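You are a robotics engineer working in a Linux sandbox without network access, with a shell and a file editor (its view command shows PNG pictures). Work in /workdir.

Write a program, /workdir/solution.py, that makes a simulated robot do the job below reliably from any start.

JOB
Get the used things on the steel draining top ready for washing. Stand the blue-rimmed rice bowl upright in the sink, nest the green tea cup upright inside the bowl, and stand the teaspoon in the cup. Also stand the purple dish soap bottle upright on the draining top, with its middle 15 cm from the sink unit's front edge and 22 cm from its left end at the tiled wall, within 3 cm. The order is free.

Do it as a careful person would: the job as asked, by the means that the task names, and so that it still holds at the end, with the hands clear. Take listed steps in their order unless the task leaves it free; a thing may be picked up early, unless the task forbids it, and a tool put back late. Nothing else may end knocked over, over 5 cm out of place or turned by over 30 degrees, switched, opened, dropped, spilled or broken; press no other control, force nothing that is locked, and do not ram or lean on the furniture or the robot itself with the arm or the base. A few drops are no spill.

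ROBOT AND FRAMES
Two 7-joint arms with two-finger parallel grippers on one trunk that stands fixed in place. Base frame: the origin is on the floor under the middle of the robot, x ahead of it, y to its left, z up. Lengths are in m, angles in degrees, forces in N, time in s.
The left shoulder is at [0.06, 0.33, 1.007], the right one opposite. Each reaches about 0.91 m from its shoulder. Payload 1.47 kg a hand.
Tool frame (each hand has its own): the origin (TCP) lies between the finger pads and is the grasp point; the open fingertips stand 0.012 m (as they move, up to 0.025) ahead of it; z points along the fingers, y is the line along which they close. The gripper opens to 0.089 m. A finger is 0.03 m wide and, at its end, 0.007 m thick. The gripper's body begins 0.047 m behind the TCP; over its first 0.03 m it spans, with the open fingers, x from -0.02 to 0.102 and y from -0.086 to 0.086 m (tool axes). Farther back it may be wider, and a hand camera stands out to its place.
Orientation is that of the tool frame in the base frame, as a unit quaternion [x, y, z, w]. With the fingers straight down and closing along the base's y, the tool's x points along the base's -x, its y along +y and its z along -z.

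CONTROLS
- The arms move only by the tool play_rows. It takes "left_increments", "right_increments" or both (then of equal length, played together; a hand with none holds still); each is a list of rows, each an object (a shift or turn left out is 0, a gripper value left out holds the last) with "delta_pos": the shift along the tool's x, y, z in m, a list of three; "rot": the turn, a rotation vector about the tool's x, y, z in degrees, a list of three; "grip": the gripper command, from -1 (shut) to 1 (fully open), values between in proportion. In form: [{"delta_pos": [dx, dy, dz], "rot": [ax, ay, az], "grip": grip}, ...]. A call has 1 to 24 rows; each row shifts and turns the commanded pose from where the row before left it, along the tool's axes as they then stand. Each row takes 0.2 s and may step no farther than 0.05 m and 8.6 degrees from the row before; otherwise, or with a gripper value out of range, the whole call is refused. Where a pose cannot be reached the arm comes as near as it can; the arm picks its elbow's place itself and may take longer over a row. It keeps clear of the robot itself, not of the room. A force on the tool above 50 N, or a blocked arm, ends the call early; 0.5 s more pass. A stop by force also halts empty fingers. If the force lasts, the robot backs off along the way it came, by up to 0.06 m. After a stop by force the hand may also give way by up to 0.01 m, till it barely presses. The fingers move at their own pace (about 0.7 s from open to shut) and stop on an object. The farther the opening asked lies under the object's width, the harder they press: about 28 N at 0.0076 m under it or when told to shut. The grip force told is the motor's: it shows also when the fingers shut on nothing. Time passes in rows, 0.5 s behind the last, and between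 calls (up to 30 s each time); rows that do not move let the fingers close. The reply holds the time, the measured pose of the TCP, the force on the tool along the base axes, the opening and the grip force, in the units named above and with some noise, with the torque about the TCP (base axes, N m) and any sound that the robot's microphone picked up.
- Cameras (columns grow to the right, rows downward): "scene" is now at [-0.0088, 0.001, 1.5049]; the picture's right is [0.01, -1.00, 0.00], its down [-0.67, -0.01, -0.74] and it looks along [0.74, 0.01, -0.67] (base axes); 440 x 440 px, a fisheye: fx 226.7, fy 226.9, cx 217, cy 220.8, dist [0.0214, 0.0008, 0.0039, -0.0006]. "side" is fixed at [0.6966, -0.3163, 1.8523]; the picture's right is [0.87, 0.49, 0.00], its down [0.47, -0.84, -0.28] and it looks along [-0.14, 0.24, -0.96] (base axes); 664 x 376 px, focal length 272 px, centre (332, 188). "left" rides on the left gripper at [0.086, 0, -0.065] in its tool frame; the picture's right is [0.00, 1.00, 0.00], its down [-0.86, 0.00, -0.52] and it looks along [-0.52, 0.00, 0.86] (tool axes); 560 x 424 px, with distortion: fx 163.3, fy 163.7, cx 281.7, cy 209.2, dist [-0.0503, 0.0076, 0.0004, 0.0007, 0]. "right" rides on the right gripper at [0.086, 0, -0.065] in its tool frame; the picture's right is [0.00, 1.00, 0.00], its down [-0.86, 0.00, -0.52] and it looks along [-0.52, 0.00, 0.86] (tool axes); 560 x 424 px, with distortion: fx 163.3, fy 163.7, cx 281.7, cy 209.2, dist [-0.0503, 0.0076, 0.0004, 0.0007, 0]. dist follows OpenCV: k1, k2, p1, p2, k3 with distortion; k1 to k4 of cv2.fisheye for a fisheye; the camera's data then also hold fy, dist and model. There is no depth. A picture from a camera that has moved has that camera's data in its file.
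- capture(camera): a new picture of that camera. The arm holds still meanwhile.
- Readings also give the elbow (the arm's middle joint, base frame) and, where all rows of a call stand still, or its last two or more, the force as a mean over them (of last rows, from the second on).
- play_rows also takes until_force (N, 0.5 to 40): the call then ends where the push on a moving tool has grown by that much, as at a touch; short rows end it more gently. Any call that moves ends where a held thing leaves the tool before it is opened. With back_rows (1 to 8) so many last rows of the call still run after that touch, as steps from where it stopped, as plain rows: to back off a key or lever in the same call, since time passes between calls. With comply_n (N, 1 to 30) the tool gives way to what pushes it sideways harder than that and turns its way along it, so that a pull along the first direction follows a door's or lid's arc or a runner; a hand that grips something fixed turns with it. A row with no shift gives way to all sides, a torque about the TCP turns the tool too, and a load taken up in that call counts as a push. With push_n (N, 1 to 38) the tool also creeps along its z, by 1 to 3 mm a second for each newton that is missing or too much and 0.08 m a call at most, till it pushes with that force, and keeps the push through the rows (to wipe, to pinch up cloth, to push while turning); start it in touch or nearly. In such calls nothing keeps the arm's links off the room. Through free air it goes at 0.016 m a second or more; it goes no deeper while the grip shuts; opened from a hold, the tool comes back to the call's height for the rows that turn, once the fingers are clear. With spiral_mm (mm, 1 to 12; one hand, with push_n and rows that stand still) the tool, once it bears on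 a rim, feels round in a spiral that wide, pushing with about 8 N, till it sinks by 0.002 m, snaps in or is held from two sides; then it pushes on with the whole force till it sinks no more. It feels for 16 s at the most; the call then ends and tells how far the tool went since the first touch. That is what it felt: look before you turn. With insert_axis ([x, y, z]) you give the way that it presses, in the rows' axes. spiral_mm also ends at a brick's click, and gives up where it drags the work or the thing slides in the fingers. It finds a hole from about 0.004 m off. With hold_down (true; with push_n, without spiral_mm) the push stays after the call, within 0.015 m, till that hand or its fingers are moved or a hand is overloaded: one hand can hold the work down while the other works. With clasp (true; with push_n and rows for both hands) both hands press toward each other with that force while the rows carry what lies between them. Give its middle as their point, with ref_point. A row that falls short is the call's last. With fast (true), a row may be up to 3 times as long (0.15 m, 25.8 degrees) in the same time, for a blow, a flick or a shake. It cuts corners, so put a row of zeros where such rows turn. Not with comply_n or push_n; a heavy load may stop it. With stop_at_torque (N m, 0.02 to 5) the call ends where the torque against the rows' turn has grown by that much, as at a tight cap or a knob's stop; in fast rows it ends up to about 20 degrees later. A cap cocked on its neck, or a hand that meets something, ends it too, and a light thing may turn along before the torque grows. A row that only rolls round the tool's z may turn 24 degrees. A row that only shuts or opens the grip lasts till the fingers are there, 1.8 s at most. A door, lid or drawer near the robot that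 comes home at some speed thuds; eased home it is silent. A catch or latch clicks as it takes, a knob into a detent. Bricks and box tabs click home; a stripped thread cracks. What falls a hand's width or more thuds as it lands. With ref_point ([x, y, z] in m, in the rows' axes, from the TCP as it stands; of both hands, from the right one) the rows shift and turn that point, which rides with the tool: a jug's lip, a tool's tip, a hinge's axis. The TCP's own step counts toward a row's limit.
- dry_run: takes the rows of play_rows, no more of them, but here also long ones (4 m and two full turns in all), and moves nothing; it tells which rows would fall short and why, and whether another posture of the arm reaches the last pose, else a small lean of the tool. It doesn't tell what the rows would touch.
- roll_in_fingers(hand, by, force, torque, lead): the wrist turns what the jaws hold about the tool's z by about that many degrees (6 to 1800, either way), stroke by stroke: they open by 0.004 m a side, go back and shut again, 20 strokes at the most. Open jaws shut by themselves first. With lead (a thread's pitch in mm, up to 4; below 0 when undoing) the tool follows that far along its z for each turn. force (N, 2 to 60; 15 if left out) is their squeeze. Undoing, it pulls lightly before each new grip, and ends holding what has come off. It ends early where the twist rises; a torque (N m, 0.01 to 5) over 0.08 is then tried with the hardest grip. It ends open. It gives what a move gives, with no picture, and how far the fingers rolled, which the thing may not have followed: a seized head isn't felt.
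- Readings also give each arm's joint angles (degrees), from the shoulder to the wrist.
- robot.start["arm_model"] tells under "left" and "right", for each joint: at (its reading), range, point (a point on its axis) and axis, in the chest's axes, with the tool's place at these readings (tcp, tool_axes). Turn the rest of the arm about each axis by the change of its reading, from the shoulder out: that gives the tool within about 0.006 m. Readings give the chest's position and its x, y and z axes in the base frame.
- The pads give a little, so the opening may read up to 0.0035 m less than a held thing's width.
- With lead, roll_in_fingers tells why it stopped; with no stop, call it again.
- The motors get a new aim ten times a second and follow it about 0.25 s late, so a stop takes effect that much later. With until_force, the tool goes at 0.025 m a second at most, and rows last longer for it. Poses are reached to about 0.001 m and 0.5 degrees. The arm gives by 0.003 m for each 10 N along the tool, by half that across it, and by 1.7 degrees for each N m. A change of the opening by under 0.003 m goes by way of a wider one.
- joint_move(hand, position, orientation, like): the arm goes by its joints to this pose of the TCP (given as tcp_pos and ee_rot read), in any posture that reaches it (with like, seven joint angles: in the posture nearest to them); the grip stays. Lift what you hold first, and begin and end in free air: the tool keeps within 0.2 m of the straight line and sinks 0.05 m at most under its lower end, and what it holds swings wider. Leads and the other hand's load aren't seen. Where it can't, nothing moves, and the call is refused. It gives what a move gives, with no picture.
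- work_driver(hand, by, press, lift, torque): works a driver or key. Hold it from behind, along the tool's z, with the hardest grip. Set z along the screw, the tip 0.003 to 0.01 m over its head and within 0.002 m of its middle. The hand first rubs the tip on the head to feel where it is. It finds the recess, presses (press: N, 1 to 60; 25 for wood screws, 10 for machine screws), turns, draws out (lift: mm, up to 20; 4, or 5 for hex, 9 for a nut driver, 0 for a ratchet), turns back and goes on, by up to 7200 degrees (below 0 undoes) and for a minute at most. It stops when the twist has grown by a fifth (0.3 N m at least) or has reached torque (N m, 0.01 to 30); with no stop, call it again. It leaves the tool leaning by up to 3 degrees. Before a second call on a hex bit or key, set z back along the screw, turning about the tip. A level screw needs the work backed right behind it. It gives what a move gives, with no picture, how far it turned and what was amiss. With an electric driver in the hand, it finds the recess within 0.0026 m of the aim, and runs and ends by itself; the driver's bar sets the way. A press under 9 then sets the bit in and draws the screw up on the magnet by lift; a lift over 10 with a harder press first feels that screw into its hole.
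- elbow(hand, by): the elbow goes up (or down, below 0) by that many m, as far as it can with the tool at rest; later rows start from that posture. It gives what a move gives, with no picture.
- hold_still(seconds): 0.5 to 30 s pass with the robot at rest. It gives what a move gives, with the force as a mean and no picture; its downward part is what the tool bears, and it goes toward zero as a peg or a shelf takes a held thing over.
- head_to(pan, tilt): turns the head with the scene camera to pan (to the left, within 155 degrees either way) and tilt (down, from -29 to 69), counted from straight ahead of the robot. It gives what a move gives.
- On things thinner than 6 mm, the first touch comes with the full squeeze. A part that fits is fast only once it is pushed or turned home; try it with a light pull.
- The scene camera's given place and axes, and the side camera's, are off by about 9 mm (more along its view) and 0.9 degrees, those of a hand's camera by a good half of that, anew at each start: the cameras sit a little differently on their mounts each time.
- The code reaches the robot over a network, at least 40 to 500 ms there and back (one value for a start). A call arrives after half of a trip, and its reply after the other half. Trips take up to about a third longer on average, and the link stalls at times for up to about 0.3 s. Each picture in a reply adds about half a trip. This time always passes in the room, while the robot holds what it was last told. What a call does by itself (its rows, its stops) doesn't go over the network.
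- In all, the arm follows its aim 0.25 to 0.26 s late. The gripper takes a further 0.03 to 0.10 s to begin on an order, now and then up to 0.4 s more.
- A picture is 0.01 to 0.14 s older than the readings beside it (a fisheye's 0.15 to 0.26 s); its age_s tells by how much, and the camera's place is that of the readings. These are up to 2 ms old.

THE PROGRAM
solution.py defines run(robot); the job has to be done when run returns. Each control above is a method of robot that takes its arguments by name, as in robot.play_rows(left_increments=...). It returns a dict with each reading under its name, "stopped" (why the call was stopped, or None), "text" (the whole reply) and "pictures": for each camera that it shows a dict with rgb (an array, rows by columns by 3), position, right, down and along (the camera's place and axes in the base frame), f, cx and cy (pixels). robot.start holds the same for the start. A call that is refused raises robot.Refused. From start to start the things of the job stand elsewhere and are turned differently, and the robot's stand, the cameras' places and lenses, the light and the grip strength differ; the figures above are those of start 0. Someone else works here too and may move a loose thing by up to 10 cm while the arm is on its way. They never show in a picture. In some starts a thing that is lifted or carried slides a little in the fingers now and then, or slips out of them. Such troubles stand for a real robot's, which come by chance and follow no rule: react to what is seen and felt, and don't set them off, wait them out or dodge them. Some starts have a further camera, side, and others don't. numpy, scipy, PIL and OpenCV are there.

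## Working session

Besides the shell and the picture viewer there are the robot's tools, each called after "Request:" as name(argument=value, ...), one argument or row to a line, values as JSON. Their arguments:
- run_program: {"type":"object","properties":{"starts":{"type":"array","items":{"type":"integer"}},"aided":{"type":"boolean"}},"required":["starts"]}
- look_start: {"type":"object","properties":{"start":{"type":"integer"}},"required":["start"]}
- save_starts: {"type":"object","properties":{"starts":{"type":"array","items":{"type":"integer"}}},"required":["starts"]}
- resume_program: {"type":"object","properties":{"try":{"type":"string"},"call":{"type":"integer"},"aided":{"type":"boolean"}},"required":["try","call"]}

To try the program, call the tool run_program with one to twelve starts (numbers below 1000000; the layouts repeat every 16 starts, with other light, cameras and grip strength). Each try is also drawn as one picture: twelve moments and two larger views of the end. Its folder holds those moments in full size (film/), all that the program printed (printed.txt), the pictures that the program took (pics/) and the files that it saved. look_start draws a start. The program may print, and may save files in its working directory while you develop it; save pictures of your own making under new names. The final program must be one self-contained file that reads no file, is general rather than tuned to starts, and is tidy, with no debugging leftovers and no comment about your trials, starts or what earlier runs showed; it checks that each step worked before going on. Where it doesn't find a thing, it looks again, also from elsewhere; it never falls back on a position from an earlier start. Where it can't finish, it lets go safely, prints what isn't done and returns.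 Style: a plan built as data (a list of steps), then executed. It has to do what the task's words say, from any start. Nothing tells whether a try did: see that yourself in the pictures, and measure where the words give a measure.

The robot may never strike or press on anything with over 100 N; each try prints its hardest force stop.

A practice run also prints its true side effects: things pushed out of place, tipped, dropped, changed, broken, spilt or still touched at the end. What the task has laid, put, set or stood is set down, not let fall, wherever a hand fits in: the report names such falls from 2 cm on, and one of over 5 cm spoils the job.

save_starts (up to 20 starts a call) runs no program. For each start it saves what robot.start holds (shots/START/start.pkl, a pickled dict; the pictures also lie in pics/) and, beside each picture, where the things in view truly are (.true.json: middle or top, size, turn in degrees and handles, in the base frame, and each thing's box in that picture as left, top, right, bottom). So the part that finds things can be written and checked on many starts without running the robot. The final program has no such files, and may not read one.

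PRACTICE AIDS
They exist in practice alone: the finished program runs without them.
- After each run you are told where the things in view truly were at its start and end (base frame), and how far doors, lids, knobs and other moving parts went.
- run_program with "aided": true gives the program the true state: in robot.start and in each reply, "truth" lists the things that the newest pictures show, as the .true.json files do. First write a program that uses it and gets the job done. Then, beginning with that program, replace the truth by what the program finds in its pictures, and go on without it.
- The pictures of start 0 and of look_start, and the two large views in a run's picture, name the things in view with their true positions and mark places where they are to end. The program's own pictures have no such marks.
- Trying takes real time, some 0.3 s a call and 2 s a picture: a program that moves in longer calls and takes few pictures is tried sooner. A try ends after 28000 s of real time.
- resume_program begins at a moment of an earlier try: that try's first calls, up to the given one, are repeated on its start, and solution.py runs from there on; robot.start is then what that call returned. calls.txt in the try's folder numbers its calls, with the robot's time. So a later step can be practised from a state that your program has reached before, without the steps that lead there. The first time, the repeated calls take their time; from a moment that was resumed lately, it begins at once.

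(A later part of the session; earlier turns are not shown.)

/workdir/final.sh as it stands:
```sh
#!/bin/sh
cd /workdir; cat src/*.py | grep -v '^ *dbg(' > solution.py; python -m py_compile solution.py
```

```bash
cd /workdir && cat src/80_plan.py 
```

```text
# ---------------------------------------------------------------- the job

SOAP_SPOT = np.array([0.152, LEFT_END - 0.222, TOP])
SINK_SPOTS = [(0.17, -0.10), (0.17, -0.2), (0.2, -0.02), (0.2, -0.29)]
HEAD_TURNS = [(0, 45), (0, 60), (20, 45), (-20, 45)]
UNIT_SEEN = 0.22    # score of a sink unit that is really there
UPRIGHT = 10        # degrees
AWKWARD = 3.0       # cost of a pick for which other ways are weighed
CRAMPED = 3.3       # cost of a pick that is better made elsewhere
MOST_TRIES = 10
ROUNDS = 2          # the last round checks that every step still holds


def in_sink(world):
    spot, yaw = combinations(range(len(SINK_SPOTS)), range(0, 360, 20))
    spots = np.column_stack([np.array(SINK_SPOTS)[spot.astype(int)], 0 * spot + SINK_FLOOR])
    return Places(world.unit @ shift(spots) @ turn(UP, yaw), 1.5 * spot, [SURFACE])


def in_bowl(world):
    yaws = np.arange(0, 360, 20)
    return Places(shift(carry(world.bowl.pose, BOWL_FLOOR * UP)) @ turn(UP, yaws), 0.0 * yaws, ["bowl"])


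def in_cup(world):
    yaw, lean = combinations(range(0, 360, 20), (-20, 0, 12, 22))
    floor = shift(carry(world.cup.pose, CUP_FLOOR * UP)) @ turn(UP, yaw) @ shift(np.outer(lean * 0.0003, AHEAD))
    return Places(floor @ turn(LEFT, 90 - lean) @ shift(-SPOON_TIP), np.abs(np.abs(lean) - 18) / 30, ["cup"])


def on_soap_spot(world):
    yaws = np.arange(0, 360, 20)
    return Places(world.unit @ shift(SOAP_SPOT) @ turn(UP, yaws), 0.0 * yaws, [SURFACE])


def bowl_stands_in_sink(world):
    return tilt_of(world.bowl.pose) < UPRIGHT and abs(world.bowl.pose[2, 3] - SINK_FLOOR) < 0.01


def cup_stands_in_bowl(world):
    return tilt_of(world.cup.pose) < UPRIGHT and apart(in_bowl(world).poses[0], world.cup.pose)[0] < 0.015


def spoon_stands_in_cup(world):
    x, y, z = carry(inverse(world.cup.pose) @ world.spoon.pose, SPOON_TIP)
    return np.hypot(x, y) < CUP_RIM[0] and z < 0.03 and tilt_of(world.spoon.pose) > 40


def soap_stands_on_spot(world):
    miss = world.on_unit(world.bottle.pose[:3, 3]) - SOAP_SPOT
    return tilt_of(world.bottle.pose) < UPRIGHT and np.linalg.norm(miss) < 0.015


# A step: what it is for, the thing, where that may go, how to tell that it is there, and the things that
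# must be in their places first.
Step = namedtuple("Step", "aim thing places is_done after", defaults=((),))
PLAN = [
    Step("stand the bowl in the sink", "bowl", in_sink, bowl_stands_in_sink),
    Step("nest the cup in the bowl", "cup", in_bowl, cup_stands_in_bowl, after=("bowl",)),
    Step("stand the spoon in the cup", "spoon", in_cup, spoon_stands_in_cup, after=("bowl", "cup")),
    Step("stand the soap on the draining top", "bottle", on_soap_spot, soap_stands_on_spot),
]


# ---------------------------------------------------------------- carrying the plan out

def persist(action, subject):
    """Try an action a few times; tells whether it went through."""
    for _ in range(4):
        try:
            action(subject)
            return True
        except Trouble as trouble:
            print(f"{action.__name__}: {trouble}")
    return False


def park(arm):
    """Take the hand up and back, out of the way."""
    side = 1 if arm.name == "left" else -1
    x, y, z, heading = combinations((0.2, 0.26), (0.24, 0.3), (1.16, 1.24), range(0, 360, 30))
    spots = np.column_stack([x, side * y, z])
    if np.linalg.norm(spots - arm.tool[:3, 3], axis=1).min() > 0.02:
        arm.go_to_one_of(shift(spots) @ tool_attitude(heading, 0), 3 * (x - y - z), "the resting place")


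def first_views(world):
    """Views that show the sink unit before any arm moves; the head turns till there are some."""
    pictures, head_turns = world.robot.start["pictures"], list(HEAD_TURNS)
    views = [View(pictures[arm.name], arm) for arm in world.arms.values()] + [View(pictures["scene"])]
    while True:
        world.unit, score = find_unit(views)
        if score > UNIT_SEEN:
            return views
        if not head_turns:
            raise Trouble("the sink unit is nowhere to be seen")
        pan, tilt = head_turns.pop(0)
        world.call("head_to", pan=pan, tilt=tilt)
        views = [View(world.call("capture", camera="scene")["pictures"]["scene"])]


def survey(world):
    """Find the sink unit and the things: roughly from where the cameras are, then from close by."""
    left, right = world.arms.values()
    views = first_views(world)
    close = [world.look_at(right, carry(world.unit, (0.22, -0.25, 0.78)), WIDE_LOOK)]
    park(right)
    for spot in ((0.22, -0.03, 0.78), (0.18, 0.3, TOP)):
        close.append(world.look_at(left, carry(world.unit, spot), WIDE_LOOK))
    world.unit, _ = find_unit(close + close + views, world.unit)
    world.surveyed = True
    for view in close[::-1] + [view for view in views if view.arm]:
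        world.study(view)
    world.just_seen.clear()


def arms_for(world, thing, attempt):
    """Both arms, first the one on the thing's side; they take turns to search for a thing that is lost."""
    on_right = attempt % 2 if thing.pose is None else world.on_unit(thing.centre)[1] < -0.22
    return list(world.arms.values())[::-1 if on_right else 1]


def move(world, step, thing, attempt):
    """Take the thing to its place or, where that is awkward, to a spot from where it is easier.

    A thing that lies where the hand has too little room is only drawn out from there.
    """
    places = step.places(world)
    if world.room_for(thing, places.poses, places.touching).max() < 0:
        raise Trouble(f"the place for the {thing.name} is not free")
    for arm in arms_for(world, thing, 0):
        park(world.other_arm(arm))
        pick = direct = plan_pick(arm, thing, places)
        if direct.cost > AWKWARD:
            aside = plan_pick(arm, thing, spots_on_top(world, thing))
            pick = aside if aside.cost + 1 + attempt / 3 < direct.cost else direct
        cramped = pick.cost > CRAMPED if thing is world.spoon else pick.grip is None
        if cramped and thing.lies_flat and draw_out(arm, thing):
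            return
        if pick.grip:
            pick_up(arm, thing, pick)
            if pick is direct:
                deliver(arm, step)
            else:
                set_aside(arm)
            return
    raise Trouble(f"no clear way to take the {thing.name}")


def deliver(arm, step):
    """Set the held thing on its place or, where it cannot get there, on the top to take it anew."""
    try:
        set_down(arm, lambda: step.places(arm.world))
    except (NoRoute, Blocked):
        set_aside(arm)


def holder(world):
    """The arm that holds a thing, or None. Fingers that have lost theirs are first taken away from it."""
    for arm in world.arms.values():
        thing = arm.held
        if thing and arm.grip.holds(arm.reading("opening")):
            return arm
        if thing:
            let_go(arm, thing, arm.grip.open, upset=True)
            thing.pose = world.settled(thing, thing.pose)
    return None


def free_hands(world):
    """Let go safely of what is still held; tells whether the hands are then empty."""
    for release in (set_aside, set_aside, set_aside, set_down_here):
        try:
            arm = holder(world)
            if arm:
                release(arm)
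        except Trouble as trouble:
            print(f"{release.__name__}: {trouble}")
    return not any(arm.held for arm in world.arms.values())


def carry_out(world, step):
    """Do one step, trying again after trouble; tells whether it is seen to be done.

    An earlier step that it rests on is done again first if that has come undone. A dish or bottle that has fallen
    into its place is taken up and set down properly, if that can be done.
    """
    thing = world.things[step.thing]
    for attempt in range(MOST_TRIES + 1):
        try:
            arm = holder(world)
            if arm:
                deliver(arm, step)
                continue
            arm, other = arms_for(world, thing, attempt)
            if thing.upset or thing not in world.just_seen:
                park(other)
                world.find(arm, thing)
            undone = [earlier for earlier in PLAN if earlier.thing in step.after and not earlier.is_done(world)]
            if undone:
                if carry_out(world, undone[0]):
                    continue
                return False
            set_anew = thing.upset and thing is not world.spoon and attempt < MOST_TRIES / 2
            if step.is_done(world) and not set_anew:
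                thing.upset = False
                return True
            if attempt < MOST_TRIES:
                move(world, step, thing, attempt)
        except Trouble as trouble:
            print(f"{step.aim}: {trouble}")
    return False


def work_through(world):
    """Carry out the steps that can be; tells the things that are then in their places."""
    placed = []
    for step in PLAN:
        if set(step.after) <= set(placed) and free_hands(world) and carry_out(world, step):
            placed.append(step.thing)
    return placed


def run(robot):
    world, placed = World(robot), []
    if persist(survey, world):
        for _ in range(ROUNDS):
            placed = work_through(world)
        free_hands(world)
        for arm in world.arms.values():
            persist(park, arm)
    for step in PLAN:
        print(f"{'Done' if step.thing in placed else 'Not done'}: {step.aim}")
```

```bash
cd /workdir && cp -r src src_v14c && ./final.sh && cp solution.py cand_v14.py && md5sum solution.py && grep -c dbg solution.py; python -m pyflakes solution.py 2>/dev/null | head
```

```text
48b654c5eb13aa6990a20c40dbd3b9cd  solution.py
0
```

Request:
run_program(
  starts=[3012,3013,3014,3015,3016,3017,3018,3019,3020,3021,3022,3023],
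  aided=false,
)

```text
start 3012: the program ran to its end; ended at 883 s after 424 calls; force stops 0; side effects: none; picture: runs/033_start3012/film.png
truly, at the start (base frame, m): used rice bowl middle [0.399, 0.344, 0.831], turned -140.0 degrees; sink bowl top [0.54, -0.146, 0.64], turned -90.0 degrees; tea cup middle [0.507, 0.191, 0.839], turned 177.0 degrees; teaspoon middle [0.594, 0.261, 0.802], turned -179.0 degrees; dish soap bottle middle [0.637, -0.474, 0.894], turned 12.0 degrees; draining top top [0.5, 0.32, 0.8], turned -90.0 degrees; heater ignition button middle [0.688, 0.05, 1.093], slid to -0.0 (shut 0.0, open 0.005); heater temperature dial middle [0.703, 0.05, 1.093], turned to 100.0 degrees (shut 0.0, open 200.0); heater outlet lever middle [0.602, -0.124, 0.94], turned to 0.0 degrees (shut 0.0, open 70.0); heater outlet hose middle [0.661, -0.022, 0.988], turned to 0.0 degrees (shut 0.0, open 40.0); microfibre cloth middle [0.673, 0.334, 1.404], its own corners [[0.601, 0.297, 1.324], [0.741, 0.356, 1.332], [0.74, 0.372, 1.337], [0.594, 0.318, 1.341]], 9% lying open; microfibre cloth middle [0.672, 0.334, 1.408], its own corners [[0.616, 0.276, 1.33], [0.74, 0.352, 1.329], [0.73, 0.376, 1.332], [0.594, 0.338, 1.34]], 15% lying open
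truly, at the end (base frame, m): used rice bowl middle [0.464, -0.099, 0.671], turned -165.0 degrees; sink bowl top [0.54, -0.146, 0.64], turned -90.0 degrees; tea cup middle [0.464, -0.099, 0.687], turned 176.0 degrees; teaspoon middle [0.453, -0.117, 0.711], turned 62.0 degrees; dish soap bottle middle [0.444, 0.273, 0.894], turned 161.0 degrees; draining top top [0.5, 0.32, 0.8], turned -90.0 degrees; net sponge middle [0.464, -0.472, 1.163], turned -85.0 degrees
truly, parts that move: heater ignition button slides from 0 (shut) to 5 (open) mm: -0 at the start, -0 to -0 on the way, -0 at the end; heater temperature dial turns from 0 (shut) to 200 (open) degrees: 100 at the start, 100 to 100 on the way, 100 at the end; heater outlet lever turns from 0 (shut) to 70 (open) degrees: 0 at the start, 0 to 0 on the way, 0 at the end; heater outlet hose turns from 0 (shut) to 40 (open) degrees: 0 at the start, 0 to 0 on the way, 0 at the end; heater capacity slider slides from 0 (shut) to 32 (open) mm: 32 at the start, 32 to 32 on the way, 32 at the end; heater water valve turns from 0 (shut) to 180 (open) degrees: 180 at the start, 180 to 180 on the way, 180 at the end; cold tap handle turns from 0 (shut) to 150 (open) degrees: 0 at the start, 0 to 0 on the way, 0 at the end; cold tap spout turns from 0 (shut) to 100 (open) degrees: 0 at the start, 0 to 0 on the way, 0 at the end
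stand the spoon in the cup: no clear way to carry the spoon
stand the soap on the draining top: the right arm did not arrive: stopped in row 9 (right hand): the held thing left the tool; the commanded pose is now the measured one
stand the soap on the draining top: the right arm did not arrive: stopped in row 20 (right hand): the held thing left the tool; the commanded pose is now the measured one
stand the soap on the draining top: the fingers did not get hold of the bottle
stand the soap on the draining top: the bottle has slid in the fingers
stand the soap on the draining top: the bottle has slid in the fingers
stand the soap on the draining top: the bottle has slid in the fingers
Done: stand the bowl in the sink
Done: nest the cup in the bowl
Done: stand the spoon in the cup
Done: stand the soap on the draining top

start 3013: the program ran to its end; ended at 305 s after 159 calls; force stops 0; side effects: none; picture: runs/033_start3013/film.png
truly, at the start (base frame, m): used rice bowl middle [0.413, 0.213, 0.831], turned 153.0 degrees; sink bowl top [0.54, -0.146, 0.64], turned -90.0 degrees; tea cup middle [0.557, 0.181, 0.839], turned -175.0 degrees; teaspoon middle [0.578, 0.281, 0.802], turned -3.0 degrees; dish soap bottle middle [0.691, -0.459, 0.894], turned 0.0 degrees; draining top top [0.5, 0.32, 0.8], turned -90.0 degrees; heater outlet lever middle [0.602, -0.124, 0.94], turned to 0.0 degrees (shut 0.0, open 70.0); heater outlet hose middle [0.661, -0.022, 0.988], turned to 0.0 degrees (shut 0.0, open 40.0); heater ignition button middle [0.688, 0.05, 1.093], slid to -0.0 (shut 0.0, open 0.005); heater temperature dial middle [0.703, 0.05, 1.093], turned to 100.0 degrees (shut 0.0, open 200.0); heater gas cock middle [0.75, 0.42, 1.007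], turned to 90.0 degrees (shut 0.0, open 90.0); heater battery drawer middle [0.779, 0.225, 1.076], slid to 0.0 (shut 0.0, open 0.085); spare gas cock middle [0.75, 0.332, 0.897], turned to 0.0 degrees (shut 0.0, open 90.0); microfibre cloth middle [0.673, 0.334, 1.404], its own corners [[0.601, 0.297, 1.324], [0.741, 0.356, 1.332], [0.74, 0.372, 1.337], [0.594, 0.318, 1.341]], 9% lying open; microfibre cloth middle [0.672, 0.334, 1.408], its own corners [[0.616, 0.276, 1.33], [0.74, 0.352, 1.329], [0.73, 0.376, 1.332], [0.594, 0.338, 1.34]], 15% lying open; heater capacity slider middle [0.732, 0.083, 1.018], slid to 0.032 (shut 0.0, open 0.032)
truly, at the end (base frame, m): used rice bowl middle [0.464, -0.104, 0.671], turned 150.0 degrees; sink bowl top [0.54, -0.146, 0.64], turned -90.0 degrees; tea cup middle [0.465, -0.105, 0.687], turned -165.0 degrees; teaspoon middle [0.457, -0.122, 0.71], turned 64.0 degrees; dish soap bottle middle [0.446, 0.272, 0.894], turned 120.0 degrees; draining top top [0.5, 0.32, 0.8], turned -90.0 degrees; net sponge middle [0.464, -0.472, 1.163], turned -85.0 degrees
truly, parts that move: heater outlet lever turns from 0 (shut) to 70 (open) degrees: 0 at the start, 0 to 0 on the way, 0 at the end; heater outlet hose turns from 0 (shut) to 40 (open) degrees: 0 at the start, 0 to 0 on the way, 0 at the end; heater ignition button slides from 0 (shut) to 5 (open) mm: -0 at the start, -0 to -0 on the way, -0 at the end; heater temperature dial turns from 0 (shut) to 200 (open) degrees: 100 at the start, 100 to 100 on the way, 100 at the end; heater gas cock turns from 0 (shut) to 90 (open) degrees: 90 at the start, 90 to 90 on the way, 90 at the end; heater battery drawer slides from 0 (shut) to 85 (open) mm: 0 at the start, 0 to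 0 on the way, 0 at the end; spare gas cock turns from 0 (shut) to 90 (open) degrees: 0 at the start, 0 to 0 on the way, 0 at the end; heater capacity slider slides from 0 (shut) to 32 (open) mm: 32 at the start, 32 to 32 on the way, 32 at the end
Done: stand the bowl in the sink
Done: nest the cup in the bowl
Done: stand the spoon in the cup
Done: stand the soap on the draining top

start 3014: the program ran to its end; ended at 327 s after 161 calls; force stops 0; side effects: none; picture: runs/033_start3014/film.png
truly, at the start (base frame, m): used rice bowl middle [0.418, 0.184, 0.831], turned -87.0 degrees; sink bowl top [0.59, -0.146, 0.64], turned -90.0 degrees; tea cup middle [0.578, 0.197, 0.839], turned 66.0 degrees; teaspoon middle [0.438, 0.298, 0.802], turned 19.0 degrees; dish soap bottle middle [0.784, -0.461, 0.894], turned -55.0 degrees; draining top top [0.55, 0.32, 0.8], turned -90.0 degrees; heater outlet lever middle [0.652, -0.124, 0.94], turned to 0.0 degrees (shut 0.0, open 70.0); heater ignition button middle [0.738, 0.05, 1.093], slid to -0.0 (shut 0.0, open 0.005); heater outlet hose middle [0.711, -0.022, 0.988], turned to 0.0 degrees (shut 0.0, open 40.0); heater temperature dial middle [0.753, 0.05, 1.093], turned to 100.0 degrees (shut 0.0, open 200.0); net sponge middle [0.514, -0.472, 1.163], turned -85.0 degrees
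truly, at the end (base frame, m): used rice bowl middle [0.518, -0.101, 0.671], turned -125.0 degrees; sink bowl top [0.59, -0.146, 0.64], turned -90.0 degrees; tea cup middle [0.517, -0.102, 0.687], turned 67.0 degrees; teaspoon middle [0.515, -0.124, 0.712], turned 81.0 degrees; dish soap bottle middle [0.502, 0.272, 0.894], turned 21.0 degrees; draining top top [0.55, 0.32, 0.8], turned -90.0 degrees; net sponge middle [0.514, -0.472, 1.163], turned -85.0 degrees
truly, parts that move: heater outlet lever turns from 0 (shut) to 70 (open) degrees: 0 at the start, 0 to 0 on the way, 0 at the end; heater ignition button slides from 0 (shut) to 5 (open) mm: -0 at the start, -0 to -0 on the way, -0 at the end; heater outlet hose turns from 0 (shut) to 40 (open) degrees: 0 at the start, 0 to 0 on the way, 0 at the end; heater temperature dial turns from 0 (shut) to 200 (open) degrees: 100 at the start, 100 to 100 on the way, 100 at the end; cold tap spout turns from 0 (shut) to 100 (open) degrees: 0 at the start, 0 to 0 on the way, 0 at the end; heater water valve turns from 0 (shut) to 180 (open) degrees: 180 at the start, 180 to 180 on the way, 180 at the end; cold tap handle turns from 0 (shut) to 150 (open) degrees: 0 at the start, 0 to 0 on the way, 0 at the end; heater capacity slider slides from 0 (shut) to 32 (open) mm: 32 at the start, 32 to 32 on the way, 32 at the end
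Done: stand the bowl in the sink
Done: nest the cup in the bowl
Done: stand the spoon in the cup
Done: stand the soap on the draining top

start 3015: the program ran to its end; ended at 391 s after 188 calls; force stops 0; side effects: none; picture: runs/033_start3015/film.png
truly, at the start (base frame, m): used rice bowl middle [0.421, 0.357, 0.831], turned -148.0 degrees; sink bowl top [0.59, -0.146, 0.64], turned -90.0 degrees; tea cup middle [0.47, 0.213, 0.839], turned -56.0 degrees; teaspoon middle [0.527, 0.381, 0.802], turned -90.0 degrees; dish soap bottle middle [0.685, -0.467, 0.894], turned 86.0 degrees; draining top top [0.55, 0.32, 0.8], turned -90.0 degrees; heater outlet lever middle [0.652, -0.124, 0.94], turned to 0.0 degrees (shut 0.0, open 70.0); heater outlet hose middle [0.711, -0.022, 0.988], turned to 0.0 degrees (shut 0.0, open 40.0); heater ignition button middle [0.738, 0.05, 1.093], slid to -0.0 (shut 0.0, open 0.005); heater temperature dial middle [0.753, 0.05, 1.093], turned to 100.0 degrees (shut 0.0, open 200.0); heater capacity slider middle [0.782, 0.083, 1.018], slid to 0.032 (shut 0.0, open 0.032)
truly, at the end (base frame, m): used rice bowl middle [0.516, -0.097, 0.671], turned -73.0 degrees; sink bowl top [0.59, -0.146, 0.64], turned -90.0 degrees; tea cup middle [0.517, -0.098, 0.687], turned -57.0 degrees; teaspoon middle [0.504, -0.116, 0.711], turned 58.0 degrees; dish soap bottle middle [0.499, 0.273, 0.894], turned -160.0 degrees; draining top top [0.55, 0.32, 0.8], turned -90.0 degrees; net sponge middle [0.514, -0.472, 1.163], turned -85.0 degrees
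truly, parts that move: heater outlet lever turns from 0 (shut) to 70 (open) degrees: 0 at the start, 0 to 0 on the way, 0 at the end; heater outlet hose turns from 0 (shut) to 40 (open) degrees: 0 at the start, 0 to 0 on the way, 0 at the end; heater ignition button slides from 0 (shut) to 5 (open) mm: -0 at the start, -0 to -0 on the way, -0 at the end; heater temperature dial turns from 0 (shut) to 200 (open) degrees: 100 at the start, 100 to 100 on the way, 100 at the end; heater capacity slider slides from 0 (shut) to 32 (open) mm: 32 at the start, 32 to 32 on the way, 32 at the end; cold tap spout turns from 0 (shut) to 100 (open) degrees: 0 at the start, 0 to 0 on the way, 0 at the end; heater water valve turns from 0 (shut) to 180 (open) degrees: 180 at the start, 180 to 180 on the way, 180 at the end; cold tap handle turns from 0 (shut) to 150 (open) degrees: 0 at the start, 0 to 0 on the way, 0 at the end
Done: stand the bowl in the sink
Done: nest the cup in the bowl
Done: stand the spoon in the cup
Done: stand the soap on the draining top

start 3016: the program ran to its end; ended at 317 s after 158 calls; force stops 0; side effects: none; picture: runs/033_start3016/film.png
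truly, at the start (base frame, m): used rice bowl middle [0.435, 0.21, 0.831], turned -119.0 degrees; sink bowl top [0.59, -0.146, 0.64], turned -90.0 degrees; tea cup middle [0.642, 0.27, 0.839], turned 104.0 degrees; teaspoon middle [0.441, 0.387, 0.802], turned 132.0 degrees; dish soap bottle middle [0.795, -0.438, 0.894], turned -128.0 degrees; draining top top [0.55, 0.32, 0.8], turned -90.0 degrees; heater outlet lever middle [0.652, -0.124, 0.94], turned to 0.0 degrees (shut 0.0, open 70.0); heater outlet hose middle [0.711, -0.022, 0.988], turned to 0.0 degrees (shut 0.0, open 40.0); heater ignition button middle [0.738, 0.05, 1.093], slid to -0.0 (shut 0.0, open 0.005); heater temperature dial middle [0.753, 0.05, 1.093], turned to 100.0 degrees (shut 0.0, open 200.0); heater capacity slider middle [0.782, 0.083, 1.018], slid to 0.032 (shut 0.0, open 0.032)
truly, at the end (base frame, m): used rice bowl middle [0.517, -0.099, 0.671], turned -101.0 degrees; sink bowl top [0.59, -0.146, 0.64], turned -90.0 degrees; tea cup middle [0.518, -0.098, 0.687], turned 102.0 degrees; teaspoon middle [0.515, -0.119, 0.71], turned 79.0 degrees; dish soap bottle middle [0.495, 0.272, 0.894], turned -80.0 degrees; draining top top [0.55, 0.32, 0.8], turned -90.0 degrees; net sponge middle [0.514, -0.472, 1.163], turned -85.0 degrees
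truly, parts that move: heater outlet lever turns from 0 (shut) to 70 (open) degrees: 0 at the start, 0 to 0 on the way, 0 at the end; heater outlet hose turns from 0 (shut) to 40 (open) degrees: 0 at the start, 0 to 0 on the way, 0 at the end; heater ignition button slides from 0 (shut) to 5 (open) mm: -0 at the start, -0 to -0 on the way, -0 at the end; heater temperature dial turns from 0 (shut) to 200 (open) degrees: 100 at the start, 100 to 100 on the way, 100 at the end; heater capacity slider slides from 0 (shut) to 32 (open) mm: 32 at the start, 32 to 32 on the way, 32 at the end; heater water valve turns from 0 (shut) to 180 (open) degrees: 180 at the start, 180 to 180 on the way, 180 at the end; cold tap spout turns from 0 (shut) to 100 (open) degrees: 0 at the start, 0 to 0 on the way, 0 at the end; cold tap handle turns from 0 (shut) to 150 (open) degrees: 0 at the start, 0 to 0 on the way, 0 at the end
Done: stand the bowl in the sink
Done: nest the cup in the bowl
Done: stand the spoon in the cup
Done: stand the soap on the draining top

start 3017: the program ran to its end; ended at 361 s after 181 calls; force stops 0; side effects: none; picture: runs/033_start3017/film.png
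truly, at the start (base frame, m): used rice bowl middle [0.42, 0.248, 0.831], turned 170.0 degrees; sink bowl top [0.59, -0.146, 0.64], turned -90.0 degrees; tea cup middle [0.581, 0.191, 0.839], turned 12.0 degrees; teaspoon middle [0.464, 0.391, 0.802], turned -17.0 degrees; dish soap bottle middle [0.805, -0.443, 0.894], turned 67.0 degrees; draining top top [0.55, 0.32, 0.8], turned -90.0 degrees; heater outlet lever middle [0.652, -0.124, 0.94], turned to 0.0 degrees (shut 0.0, open 70.0); heater outlet hose middle [0.711, -0.022, 0.988], turned to 0.0 degrees (shut 0.0, open 40.0); net sponge middle [0.514, -0.472, 1.163], turned -85.0 degrees; heater ignition button middle [0.738, 0.05, 1.093], slid to -0.0 (shut 0.0, open 0.005); heater temperature dial middle [0.753, 0.05, 1.093], turned to 100.0 degrees (shut 0.0, open 200.0); heater gas cock middle [0.8, 0.42, 1.007], turned to 90.0 degrees (shut 0.0, open 90.0); heater capacity slider middle [0.782, 0.083, 1.018], slid to 0.032 (shut 0.0, open 0.032); microfibre cloth middle [0.723, 0.334, 1.404], its own corners [[0.651, 0.297, 1.324], [0.791, 0.356, 1.332], [0.79, 0.372, 1.337], [0.644, 0.318, 1.341]], 9% lying open; microfibre cloth middle [0.722, 0.334, 1.408], its own corners [[0.666, 0.276, 1.33], [0.79, 0.352, 1.329], [0.78, 0.376, 1.332], [0.644, 0.338, 1.34]], 15% lying open; spare gas cock middle [0.8, 0.332, 0.897], turned to 0.0 degrees (shut 0.0, open 90.0)
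truly, at the end (base frame, m): used rice bowl middle [0.519, -0.103, 0.671], turned 168.0 degrees; sink bowl top [0.59, -0.146, 0.64], turned -90.0 degrees; tea cup middle [0.521, -0.103, 0.687], turned 33.0 degrees; teaspoon middle [0.516, -0.123, 0.71], turned 79.0 degrees; dish soap bottle middle [0.501, 0.272, 0.894], turned 140.0 degrees; draining top top [0.55, 0.32, 0.8], turned -90.0 degrees; net sponge middle [0.514, -0.472, 1.163], turned -85.0 degrees
truly, parts that move: heater outlet lever turns from 0 (shut) to 70 (open) degrees: 0 at the start, 0 to 0 on the way, 0 at the end; heater outlet hose turns from 0 (shut) to 40 (open) degrees: 0 at the start, 0 to 0 on the way, 0 at the end; heater ignition button slides from 0 (shut) to 5 (open) mm: -0 at the start, -0 to -0 on the way, -0 at the end; heater temperature dial turns from 0 (shut) to 200 (open) degrees: 100 at the start, 100 to 100 on the way, 100 at the end; heater gas cock turns from 0 (shut) to 90 (open) degrees: 90 at the start, 90 to 90 on the way, 90 at the end; heater capacity slider slides from 0 (shut) to 32 (open) mm: 32 at the start, 32 to 32 on the way, 32 at the end; spare gas cock turns from 0 (shut) to 90 (open) degrees: 0 at the start, 0 to 0 on the way, 0 at the end; cold tap spout turns from 0 (shut) to 100 (open) degrees: 0 at the start, 0 to 0 on the way, 0 at the end
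Done: stand the bowl in the sink
Done: nest the cup in the bowl
Done: stand the spoon in the cup
Done: stand the soap on the draining top

start 3018: the program ran to its end; ended at 379 s after 188 calls; force stops 0; side effects: none; picture: runs/033_start3018/film.png
truly, at the start (base frame, m): used rice bowl middle [0.463, 0.373, 0.831], turned 45.0 degrees; sink bowl top [0.59, -0.146, 0.64], turned -90.0 degrees; tea cup middle [0.4, 0.173, 0.839], turned 70.0 degrees; teaspoon middle [0.64, 0.372, 0.802], turned -88.0 degrees; dish soap bottle middle [0.756, -0.473, 0.894], turned -166.0 degrees; draining top top [0.55, 0.32, 0.8], turned -90.0 degrees; heater ignition button middle [0.738, 0.05, 1.093], slid to -0.0 (shut 0.0, open 0.005); heater outlet lever middle [0.652, -0.124, 0.94], turned to 0.0 degrees (shut 0.0, open 70.0); heater outlet hose middle [0.711, -0.022, 0.988], turned to 0.0 degrees (shut 0.0, open 40.0); heater temperature dial middle [0.753, 0.05, 1.093], turned to 100.0 degrees (shut 0.0, open 200.0); heater capacity slider middle [0.782, 0.083, 1.018], slid to 0.032 (shut 0.0, open 0.032)
truly, at the end (base frame, m): used rice bowl middle [0.518, -0.102, 0.671], turned -13.0 degrees; sink bowl top [0.59, -0.146, 0.64], turned -90.0 degrees; tea cup middle [0.518, -0.101, 0.687], turned 68.0 degrees; teaspoon middle [0.514, -0.123, 0.712], turned 80.0 degrees; dish soap bottle middle [0.485, 0.265, 0.894], turned -59.0 degrees; draining top top [0.55, 0.32, 0.8], turned -90.0 degrees; net sponge middle [0.514, -0.472, 1.163], turned -85.0 degrees
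truly, parts that move: heater ignition button slides from 0 (shut) to 5 (open) mm: -0 at the start, -0 to -0 on the way, -0 at the end; heater outlet lever turns from 0 (shut) to 70 (open) degrees: 0 at the start, 0 to 0 on the way, 0 at the end; heater outlet hose turns from 0 (shut) to 40 (open) degrees: 0 at the start, 0 to 0 on the way, 0 at the end; heater temperature dial turns from 0 (shut) to 200 (open) degrees: 100 at the start, 100 to 100 on the way, 100 at the end; heater capacity slider slides from 0 (shut) to 32 (open) mm: 32 at the start, 32 to 32 on the way, 32 at the end; heater water valve turns from 0 (shut) to 180 (open) degrees: 180 at the start, 180 to 180 on the way, 180 at the end; cold tap spout turns from 0 (shut) to 100 (open) degrees: 0 at the start, 0 to 0 on the way, 0 at the end; cold tap handle turns from 0 (shut) to 150 (open) degrees: 0 at the start, 0 to 0 on the way, 0 at the end
Done: stand the bowl in the sink
Done: nest the cup in the bowl
Done: stand the spoon in the cup
Done: stand the soap on the draining top

start 3019: the program ran to its end; ended at 354 s after 187 calls; force stops 0; side effects: none; picture: runs/033_start3019/film.png
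truly, at the start (base frame, m): used rice bowl middle [0.414, 0.397, 0.831], turned 134.0 degrees; sink bowl top [0.59, -0.146, 0.64], turned -90.0 degrees; tea cup middle [0.683, 0.191, 0.839], turned 114.0 degrees; teaspoon middle [0.535, 0.395, 0.802], turned -98.0 degrees; dish soap bottle middle [0.767, -0.447, 0.894], turned -110.0 degrees; draining top top [0.55, 0.32, 0.8], turned -90.0 degrees; heater outlet lever middle [0.652, -0.124, 0.94], turned to 0.0 degrees (shut 0.0, open 70.0); heater outlet hose middle [0.711, -0.022, 0.988], turned to 0.0 degrees (shut 0.0, open 40.0); heater ignition button middle [0.738, 0.05, 1.093], slid to -0.0 (shut 0.0, open 0.005); heater temperature dial middle [0.753, 0.05, 1.093], turned to 100.0 degrees (shut 0.0, open 200.0); heater water valve middle [0.845, -0.131, 1.049], turned to 180.0 degrees (shut 0.0, open 180.0); net sponge middle [0.514, -0.472, 1.163], turned -85.0 degrees; cold tap handle middle [0.845, -0.185, 1.042], turned to 0.0 degrees (shut 0.0, open 150.0); cold tap spout middle [0.771, -0.235, 0.922], turned to 0.0 degrees (shut 0.0, open 100.0)
truly, at the end (base frame, m): used rice bowl middle [0.517, -0.102, 0.671], turned 90.0 degrees; sink bowl top [0.59, -0.146, 0.64], turned -90.0 degrees; tea cup middle [0.518, -0.103, 0.687], turned 55.0 degrees; teaspoon middle [0.508, -0.123, 0.712], turned 60.0 degrees; dish soap bottle middle [0.5, 0.272, 0.894], turned -20.0 degrees; draining top top [0.55, 0.32, 0.8], turned -90.0 degrees; net sponge middle [0.514, -0.472, 1.163], turned -85.0 degrees
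truly, parts that move: heater outlet lever turns from 0 (shut) to 70 (open) degrees: 0 at the start, 0 to 0 on the way, 0 at the end; heater outlet hose turns from 0 (shut) to 40 (open) degrees: 0 at the start, 0 to 0 on the way, 0 at the end; heater ignition button slides from 0 (shut) to 5 (open) mm: -0 at the start, -0 to -0 on the way, -0 at the end; heater temperature dial turns from 0 (shut) to 200 (open) degrees: 100 at the start, 100 to 100 on the way, 100 at the end; heater water valve turns from 0 (shut) to 180 (open) degrees: 180 at the start, 180 to 180 on the way, 180 at the end; cold tap handle turns from 0 (shut) to 150 (open) degrees: 0 at the start, 0 to 0 on the way, 0 at the end; cold tap spout turns from 0 (shut) to 100 (open) degrees: 0 at the start, 0 to 0 on the way, 0 at the end; spare gas cock turns from 0 (shut) to 90 (open) degrees: 0 at the start, 0 to 0 on the way, 0 at the end
Done: stand the bowl in the sink
Done: nest the cup in the bowl
Done: stand the spoon in the cup
Done: stand the soap on the draining top

start 3020: the program ran to its end; ended at 297 s after 161 calls; force stops 0; side effects: none; picture: runs/033_start3020/film.png
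truly, at the start (base frame, m): used rice bowl middle [0.342, 0.398, 0.831], turned 0.0 degrees; sink bowl top [0.54, -0.146, 0.64], turned -90.0 degrees; tea cup middle [0.59, 0.182, 0.839], turned 177.0 degrees; teaspoon middle [0.493, 0.321, 0.802], turned -17.0 degrees; dish soap bottle middle [0.746, -0.396, 0.894], turned 97.0 degrees; draining top top [0.5, 0.32, 0.8], turned -90.0 degrees; heater outlet hose middle [0.661, -0.022, 0.988], turned to 0.0 degrees (shut 0.0, open 40.0); heater ignition button middle [0.688, 0.05, 1.093], slid to -0.0 (shut 0.0, open 0.005); heater outlet lever middle [0.602, -0.124, 0.94], turned to 0.0 degrees (shut 0.0, open 70.0); heater temperature dial middle [0.703, 0.05, 1.093], turned to 100.0 degrees (shut 0.0, open 200.0); heater capacity slider middle [0.732, 0.083, 1.018], slid to 0.032 (shut 0.0, open 0.032); heater water valve middle [0.795, -0.131, 1.049], turned to 180.0 degrees (shut 0.0, open 180.0); cold tap handle middle [0.795, -0.185, 1.042], turned to 0.0 degrees (shut 0.0, open 150.0); cold tap spout middle [0.721, -0.235, 0.922], turned to 0.0 degrees (shut 0.0, open 100.0); heater battery drawer middle [0.779, 0.225, 1.076], slid to 0.0 (shut 0.0, open 0.085); heater gas cock middle [0.75, 0.42, 1.007], turned to 90.0 degrees (shut 0.0, open 90.0)
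truly, at the end (base frame, m): used rice bowl middle [0.467, -0.097, 0.671], turned -48.0 degrees; sink bowl top [0.54, -0.146, 0.64], turned -90.0 degrees; tea cup middle [0.467, -0.098, 0.687], turned -177.0 degrees; teaspoon middle [0.46, -0.112, 0.706], turned 68.0 degrees; dish soap bottle middle [0.449, 0.277, 0.894], turned -179.0 degrees; draining top top [0.5, 0.32, 0.8], turned -90.0 degrees; net sponge middle [0.464, -0.472, 1.163], turned -85.0 degrees
truly, parts that move: heater outlet hose turns from 0 (shut) to 40 (open) degrees: 0 at the start, 0 to 0 on the way, 0 at the end; heater ignition button slides from 0 (shut) to 5 (open) mm: -0 at the start, -0 to -0 on the way, -0 at the end; heater outlet lever turns from 0 (shut) to 70 (open) degrees: 0 at the start, 0 to 0 on the way, 0 at the end; heater temperature dial turns from 0 (shut) to 200 (open) degrees: 100 at the start, 100 to 100 on the way, 100 at the end; heater capacity slider slides from 0 (shut) to 32 (open) mm: 32 at the start, 32 to 32 on the way, 32 at the end; heater water valve turns from 0 (shut) to 180 (open) degrees: 180 at the start, 180 to 180 on the way, 180 at the end; cold tap handle turns from 0 (shut) to 150 (open) degrees: 0 at the start, 0 to 0 on the way, 0 at the end; cold tap spout turns from 0 (shut) to 100 (open) degrees: 0 at the start, 0 to 0 on the way, 0 at the end
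Done: stand the bowl in the sink
Done: nest the cup in the bowl
Done: stand the spoon in the cup
Done: stand the soap on the draining top

start 3021: the program ran to its end; ended at 297 s after 159 calls; force stops 0; side effects: none; picture: runs/033_start3021/film.png
truly, at the start (base frame, m): used rice bowl middle [0.414, 0.29, 0.831], turned 96.0 degrees; sink bowl top [0.54, -0.146, 0.64], turned -90.0 degrees; tea cup middle [0.566, 0.177, 0.839], turned 86.0 degrees; teaspoon middle [0.396, 0.426, 0.802], turned 139.0 degrees; dish soap bottle middle [0.745, -0.454, 0.894], turned -113.0 degrees; draining top top [0.5, 0.32, 0.8], turned -90.0 degrees; microfibre cloth middle [0.673, 0.334, 1.404], its own corners [[0.601, 0.297, 1.324], [0.741, 0.356, 1.332], [0.74, 0.372, 1.337], [0.594, 0.318, 1.341]], 9% lying open; microfibre cloth middle [0.672, 0.334, 1.408], its own corners [[0.616, 0.276, 1.33], [0.74, 0.352, 1.329], [0.73, 0.376, 1.332], [0.594, 0.338, 1.34]], 15% lying open; heater outlet lever middle [0.602, -0.124, 0.94], turned to 0.0 degrees (shut 0.0, open 70.0); heater ignition button middle [0.688, 0.05, 1.093], slid to -0.0 (shut 0.0, open 0.005); heater outlet hose middle [0.661, -0.022, 0.988], turned to 0.0 degrees (shut 0.0, open 40.0); heater temperature dial middle [0.703, 0.05, 1.093], turned to 100.0 degrees (shut 0.0, open 200.0); lower rail arm middle [0.707, 0.35, 1.44], turned to 0.0 degrees (shut 0.0, open 50.0); heater battery drawer middle [0.779, 0.225, 1.076], slid to 0.0 (shut 0.0, open 0.085); upper rail arm middle [0.705, 0.348, 1.47], turned to -0.0 degrees (shut 0.0, open 50.0); heater capacity slider middle [0.732, 0.083, 1.018], slid to 0.032 (shut 0.0, open 0.032)
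truly, at the end (base frame, m): used rice bowl middle [0.467, -0.105, 0.671], turned 76.0 degrees; sink bowl top [0.54, -0.146, 0.64], turned -90.0 degrees; tea cup middle [0.467, -0.104, 0.687], turned 87.0 degrees; teaspoon middle [0.457, -0.123, 0.711], turned 59.0 degrees; dish soap bottle middle [0.448, 0.271, 0.894], turned -20.0 degrees; draining top top [0.5, 0.32, 0.8], turned -90.0 degrees; net sponge middle [0.464, -0.472, 1.163], turned -85.0 degrees
truly, parts that move: heater outlet lever turns from 0 (shut) to 70 (open) degrees: 0 at the start, 0 to 0 on the way, 0 at the end; heater ignition button slides from 0 (shut) to 5 (open) mm: -0 at the start, -0 to -0 on the way, -0 at the end; heater outlet hose turns from 0 (shut) to 40 (open) degrees: 0 at the start, 0 to 0 on the way, 0 at the end; heater temperature dial turns from 0 (shut) to 200 (open) degrees: 100 at the start, 100 to 100 on the way, 100 at the end; lower rail arm turns from 0 (shut) to 50 (open) degrees: 0 at the start, 0 to 0 on the way, 0 at the end; heater battery drawer slides from 0 (shut) to 85 (open) mm: 0 at the start, 0 to 0 on the way, 0 at the end; upper rail arm turns from 0 (shut) to 50 (open) degrees: -0 at the start, -0 to -0 on the way, -0 at the end; heater capacity slider slides from 0 (shut) to 32 (open) mm: 32 at the start, 32 to 32 on the way, 32 at the end
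Done: stand the bowl in the sink
Done: nest the cup in the bowl
Done: stand the spoon in the cup
Done: stand the soap on the draining top

start 3022: the program ran to its end; ended at 359 s after 188 calls; force stops 0; side effects: none; picture: runs/033_start3022/film.png
truly, at the start (base frame, m): used rice bowl middle [0.397, 0.329, 0.831], turned -82.0 degrees; sink bowl top [0.59, -0.146, 0.64], turned -90.0 degrees; tea cup middle [0.543, 0.207, 0.839], turned -39.0 degrees; teaspoon middle [0.573, 0.406, 0.802], turned -68.0 degrees; dish soap bottle middle [0.759, -0.453, 0.894], turned -152.0 degrees; draining top top [0.55, 0.32, 0.8], turned -90.0 degrees; heater outlet lever middle [0.652, -0.124, 0.94], turned to 0.0 degrees (shut 0.0, open 70.0); heater outlet hose middle [0.711, -0.021, 0.988], turned to 0.0 degrees (shut 0.0, open 40.0); heater ignition button middle [0.738, 0.05, 1.093], slid to -0.0 (shut 0.0, open 0.005); heater temperature dial middle [0.753, 0.05, 1.093], turned to 100.0 degrees (shut 0.0, open 200.0); heater capacity slider middle [0.782, 0.083, 1.018], slid to 0.032 (shut 0.0, open 0.032); microfibre cloth middle [0.723, 0.334, 1.404], its own corners [[0.651, 0.297, 1.324], [0.791, 0.356, 1.332], [0.79, 0.372, 1.337], [0.644, 0.318, 1.341]], 9% lying open
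truly, at the end (base frame, m): used rice bowl middle [0.52, -0.097, 0.671], turned -144.0 degrees; sink bowl top [0.59, -0.146, 0.64], turned -90.0 degrees; tea cup middle [0.522, -0.097, 0.687], turned -38.0 degrees; teaspoon middle [0.517, -0.118, 0.711], turned 80.0 degrees; dish soap bottle middle [0.494, 0.274, 0.894], turned -80.0 degrees; draining top top [0.55, 0.32, 0.8], turned -90.0 degrees; net sponge middle [0.515, -0.472, 1.163], turned -85.0 degrees
truly, parts that move: heater outlet lever turns from 0 (shut) to 70 (open) degrees: 0 at the start, 0 to 0 on the way, 0 at the end; heater outlet hose turns from 0 (shut) to 40 (open) degrees: 0 at the start, 0 to 0 on the way, 0 at the end; heater ignition button slides from 0 (shut) to 5 (open) mm: -0 at the start, -0 to -0 on the way, -0 at the end; heater temperature dial turns from 0 (shut) to 200 (open) degrees: 100 at the start, 100 to 100 on the way, 100 at the end; heater capacity slider slides from 0 (shut) to 32 (open) mm: 32 at the start, 32 to 32 on the way, 32 at the end; cold tap spout turns from 0 (shut) to 100 (open) degrees: 0 at the start, 0 to 0 on the way, 0 at the end; heater water valve turns from 0 (shut) to 180 (open) degrees: 180 at the start, 180 to 180 on the way, 180 at the end; cold tap handle turns from 0 (shut) to 150 (open) degrees: 0 at the start, 0 to 0 on the way, 0 at the end
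Done: stand the bowl in the sink
Done: nest the cup in the bowl
Done: stand the spoon in the cup
Done: stand the soap on the draining top

start 3023: the program ran to its end; ended at 305 s after 167 calls; force stops 0; side effects: none; picture: runs/033_start3023/film.png
truly, at the start (base frame, m): used rice bowl middle [0.375, 0.379, 0.831], turned -2.0 degrees; sink bowl top [0.54, -0.146, 0.64], turned -90.0 degrees; tea cup middle [0.464, 0.21, 0.839], turned 23.0 degrees; teaspoon middle [0.53, 0.435, 0.802], turned 157.0 degrees; dish soap bottle middle [0.649, -0.463, 0.894], turned 156.0 degrees; draining top top [0.5, 0.32, 0.8], turned -90.0 degrees; heater ignition button middle [0.688, 0.05, 1.093], slid to -0.0 (shut 0.0, open 0.005); heater outlet lever middle [0.602, -0.124, 0.94], turned to 0.0 degrees (shut 0.0, open 70.0); heater outlet hose middle [0.661, -0.022, 0.988], turned to 0.0 degrees (shut 0.0, open 40.0); heater temperature dial middle [0.703, 0.05, 1.093], turned to 100.0 degrees (shut 0.0, open 200.0); microfibre cloth middle [0.673, 0.334, 1.404], its own corners [[0.601, 0.297, 1.324], [0.741, 0.356, 1.332], [0.74, 0.372, 1.337], [0.594, 0.318, 1.341]], 9% lying open; microfibre cloth middle [0.672, 0.334, 1.408], its own corners [[0.616, 0.276, 1.33], [0.74, 0.352, 1.329], [0.73, 0.376, 1.332], [0.594, 0.338, 1.34]], 15% lying open
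truly, at the end (base frame, m): used rice bowl middle [0.468, -0.101, 0.671], turned -6.0 degrees; sink bowl top [0.54, -0.146, 0.64], turned -90.0 degrees; tea cup middle [0.467, -0.103, 0.687], turned 21.0 degrees; teaspoon middle [0.459, -0.123, 0.712], turned 66.0 degrees; dish soap bottle middle [0.45, 0.273, 0.894], turned -99.0 degrees; draining top top [0.5, 0.32, 0.8], turned -90.0 degrees; net sponge middle [0.464, -0.472, 1.163], turned -85.0 degrees
truly, parts that move: heater ignition button slides from 0 (shut) to 5 (open) mm: -0 at the start, -0 to -0 on the way, -0 at the end; heater outlet lever turns from 0 (shut) to 70 (open) degrees: 0 at the start, 0 to 0 on the way, 0 at the end; heater outlet hose turns from 0 (shut) to 40 (open) degrees: 0 at the start, 0 to 0 on the way, 0 at the end; heater temperature dial turns from 0 (shut) to 200 (open) degrees: 100 at the start, 100 to 100 on the way, 100 at the end; heater capacity slider slides from 0 (shut) to 32 (open) mm: 32 at the start, 32 to 32 on the way, 32 at the end; heater water valve turns from 0 (shut) to 180 (open) degrees: 180 at the start, 180 to 180 on the way, 180 at the end; cold tap handle turns from 0 (shut) to 150 (open) degrees: 0 at the start, 0 to 0 on the way, 0 at the end; cold tap spout turns from 0 (shut) to 100 (open) degrees: 0 at the start, 0 to 0 on the way, 0 at the end
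stand the bowl in the sink: the bowl is not where it was
Done: stand the bowl in the sink
Done: nest the cup in the bowl
Done: stand the spoon in the cup
Done: stand the soap on the draining top
```

```bash
cd /workdir && cp cand_v14.py final_v14.py && md5sum solution.py final_v14.py && cat runs/033_start3012/printed.txt && ls runs/033_start3012 && wc -l runs/033_start3012/calls.txt
```

```text
48b654c5eb13aa6990a20c40dbd3b9cd  solution.py
48b654c5eb13aa6990a20c40dbd3b9cd  final_v14.py
stand the spoon in the cup: no clear way to carry the spoon
stand the soap on the draining top: the right arm did not arrive: stopped in row 9 (right hand): the held thing left the tool; the commanded pose is now the measured one
stand the soap on the draining top: the right arm did not arrive: stopped in row 20 (right hand): the held thing left the tool; the commanded pose is now the measured one
stand the soap on the draining top: the fingers did not get hold of the bottle
stand the soap on the draining top: the bottle has slid in the fingers
stand the soap on the draining top: the bottle has slid in the fingers
stand the soap on the draining top: the bottle has slid in the fingers
Done: stand the bowl in the sink
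Done: nest the cup in the bowl
Done: stand the spoon in the cup
Done: stand the soap on the draining top
calls.txt
film
film.png
pics
printed.txt
solution.py
424 runs/033_start3012/calls.txt
```

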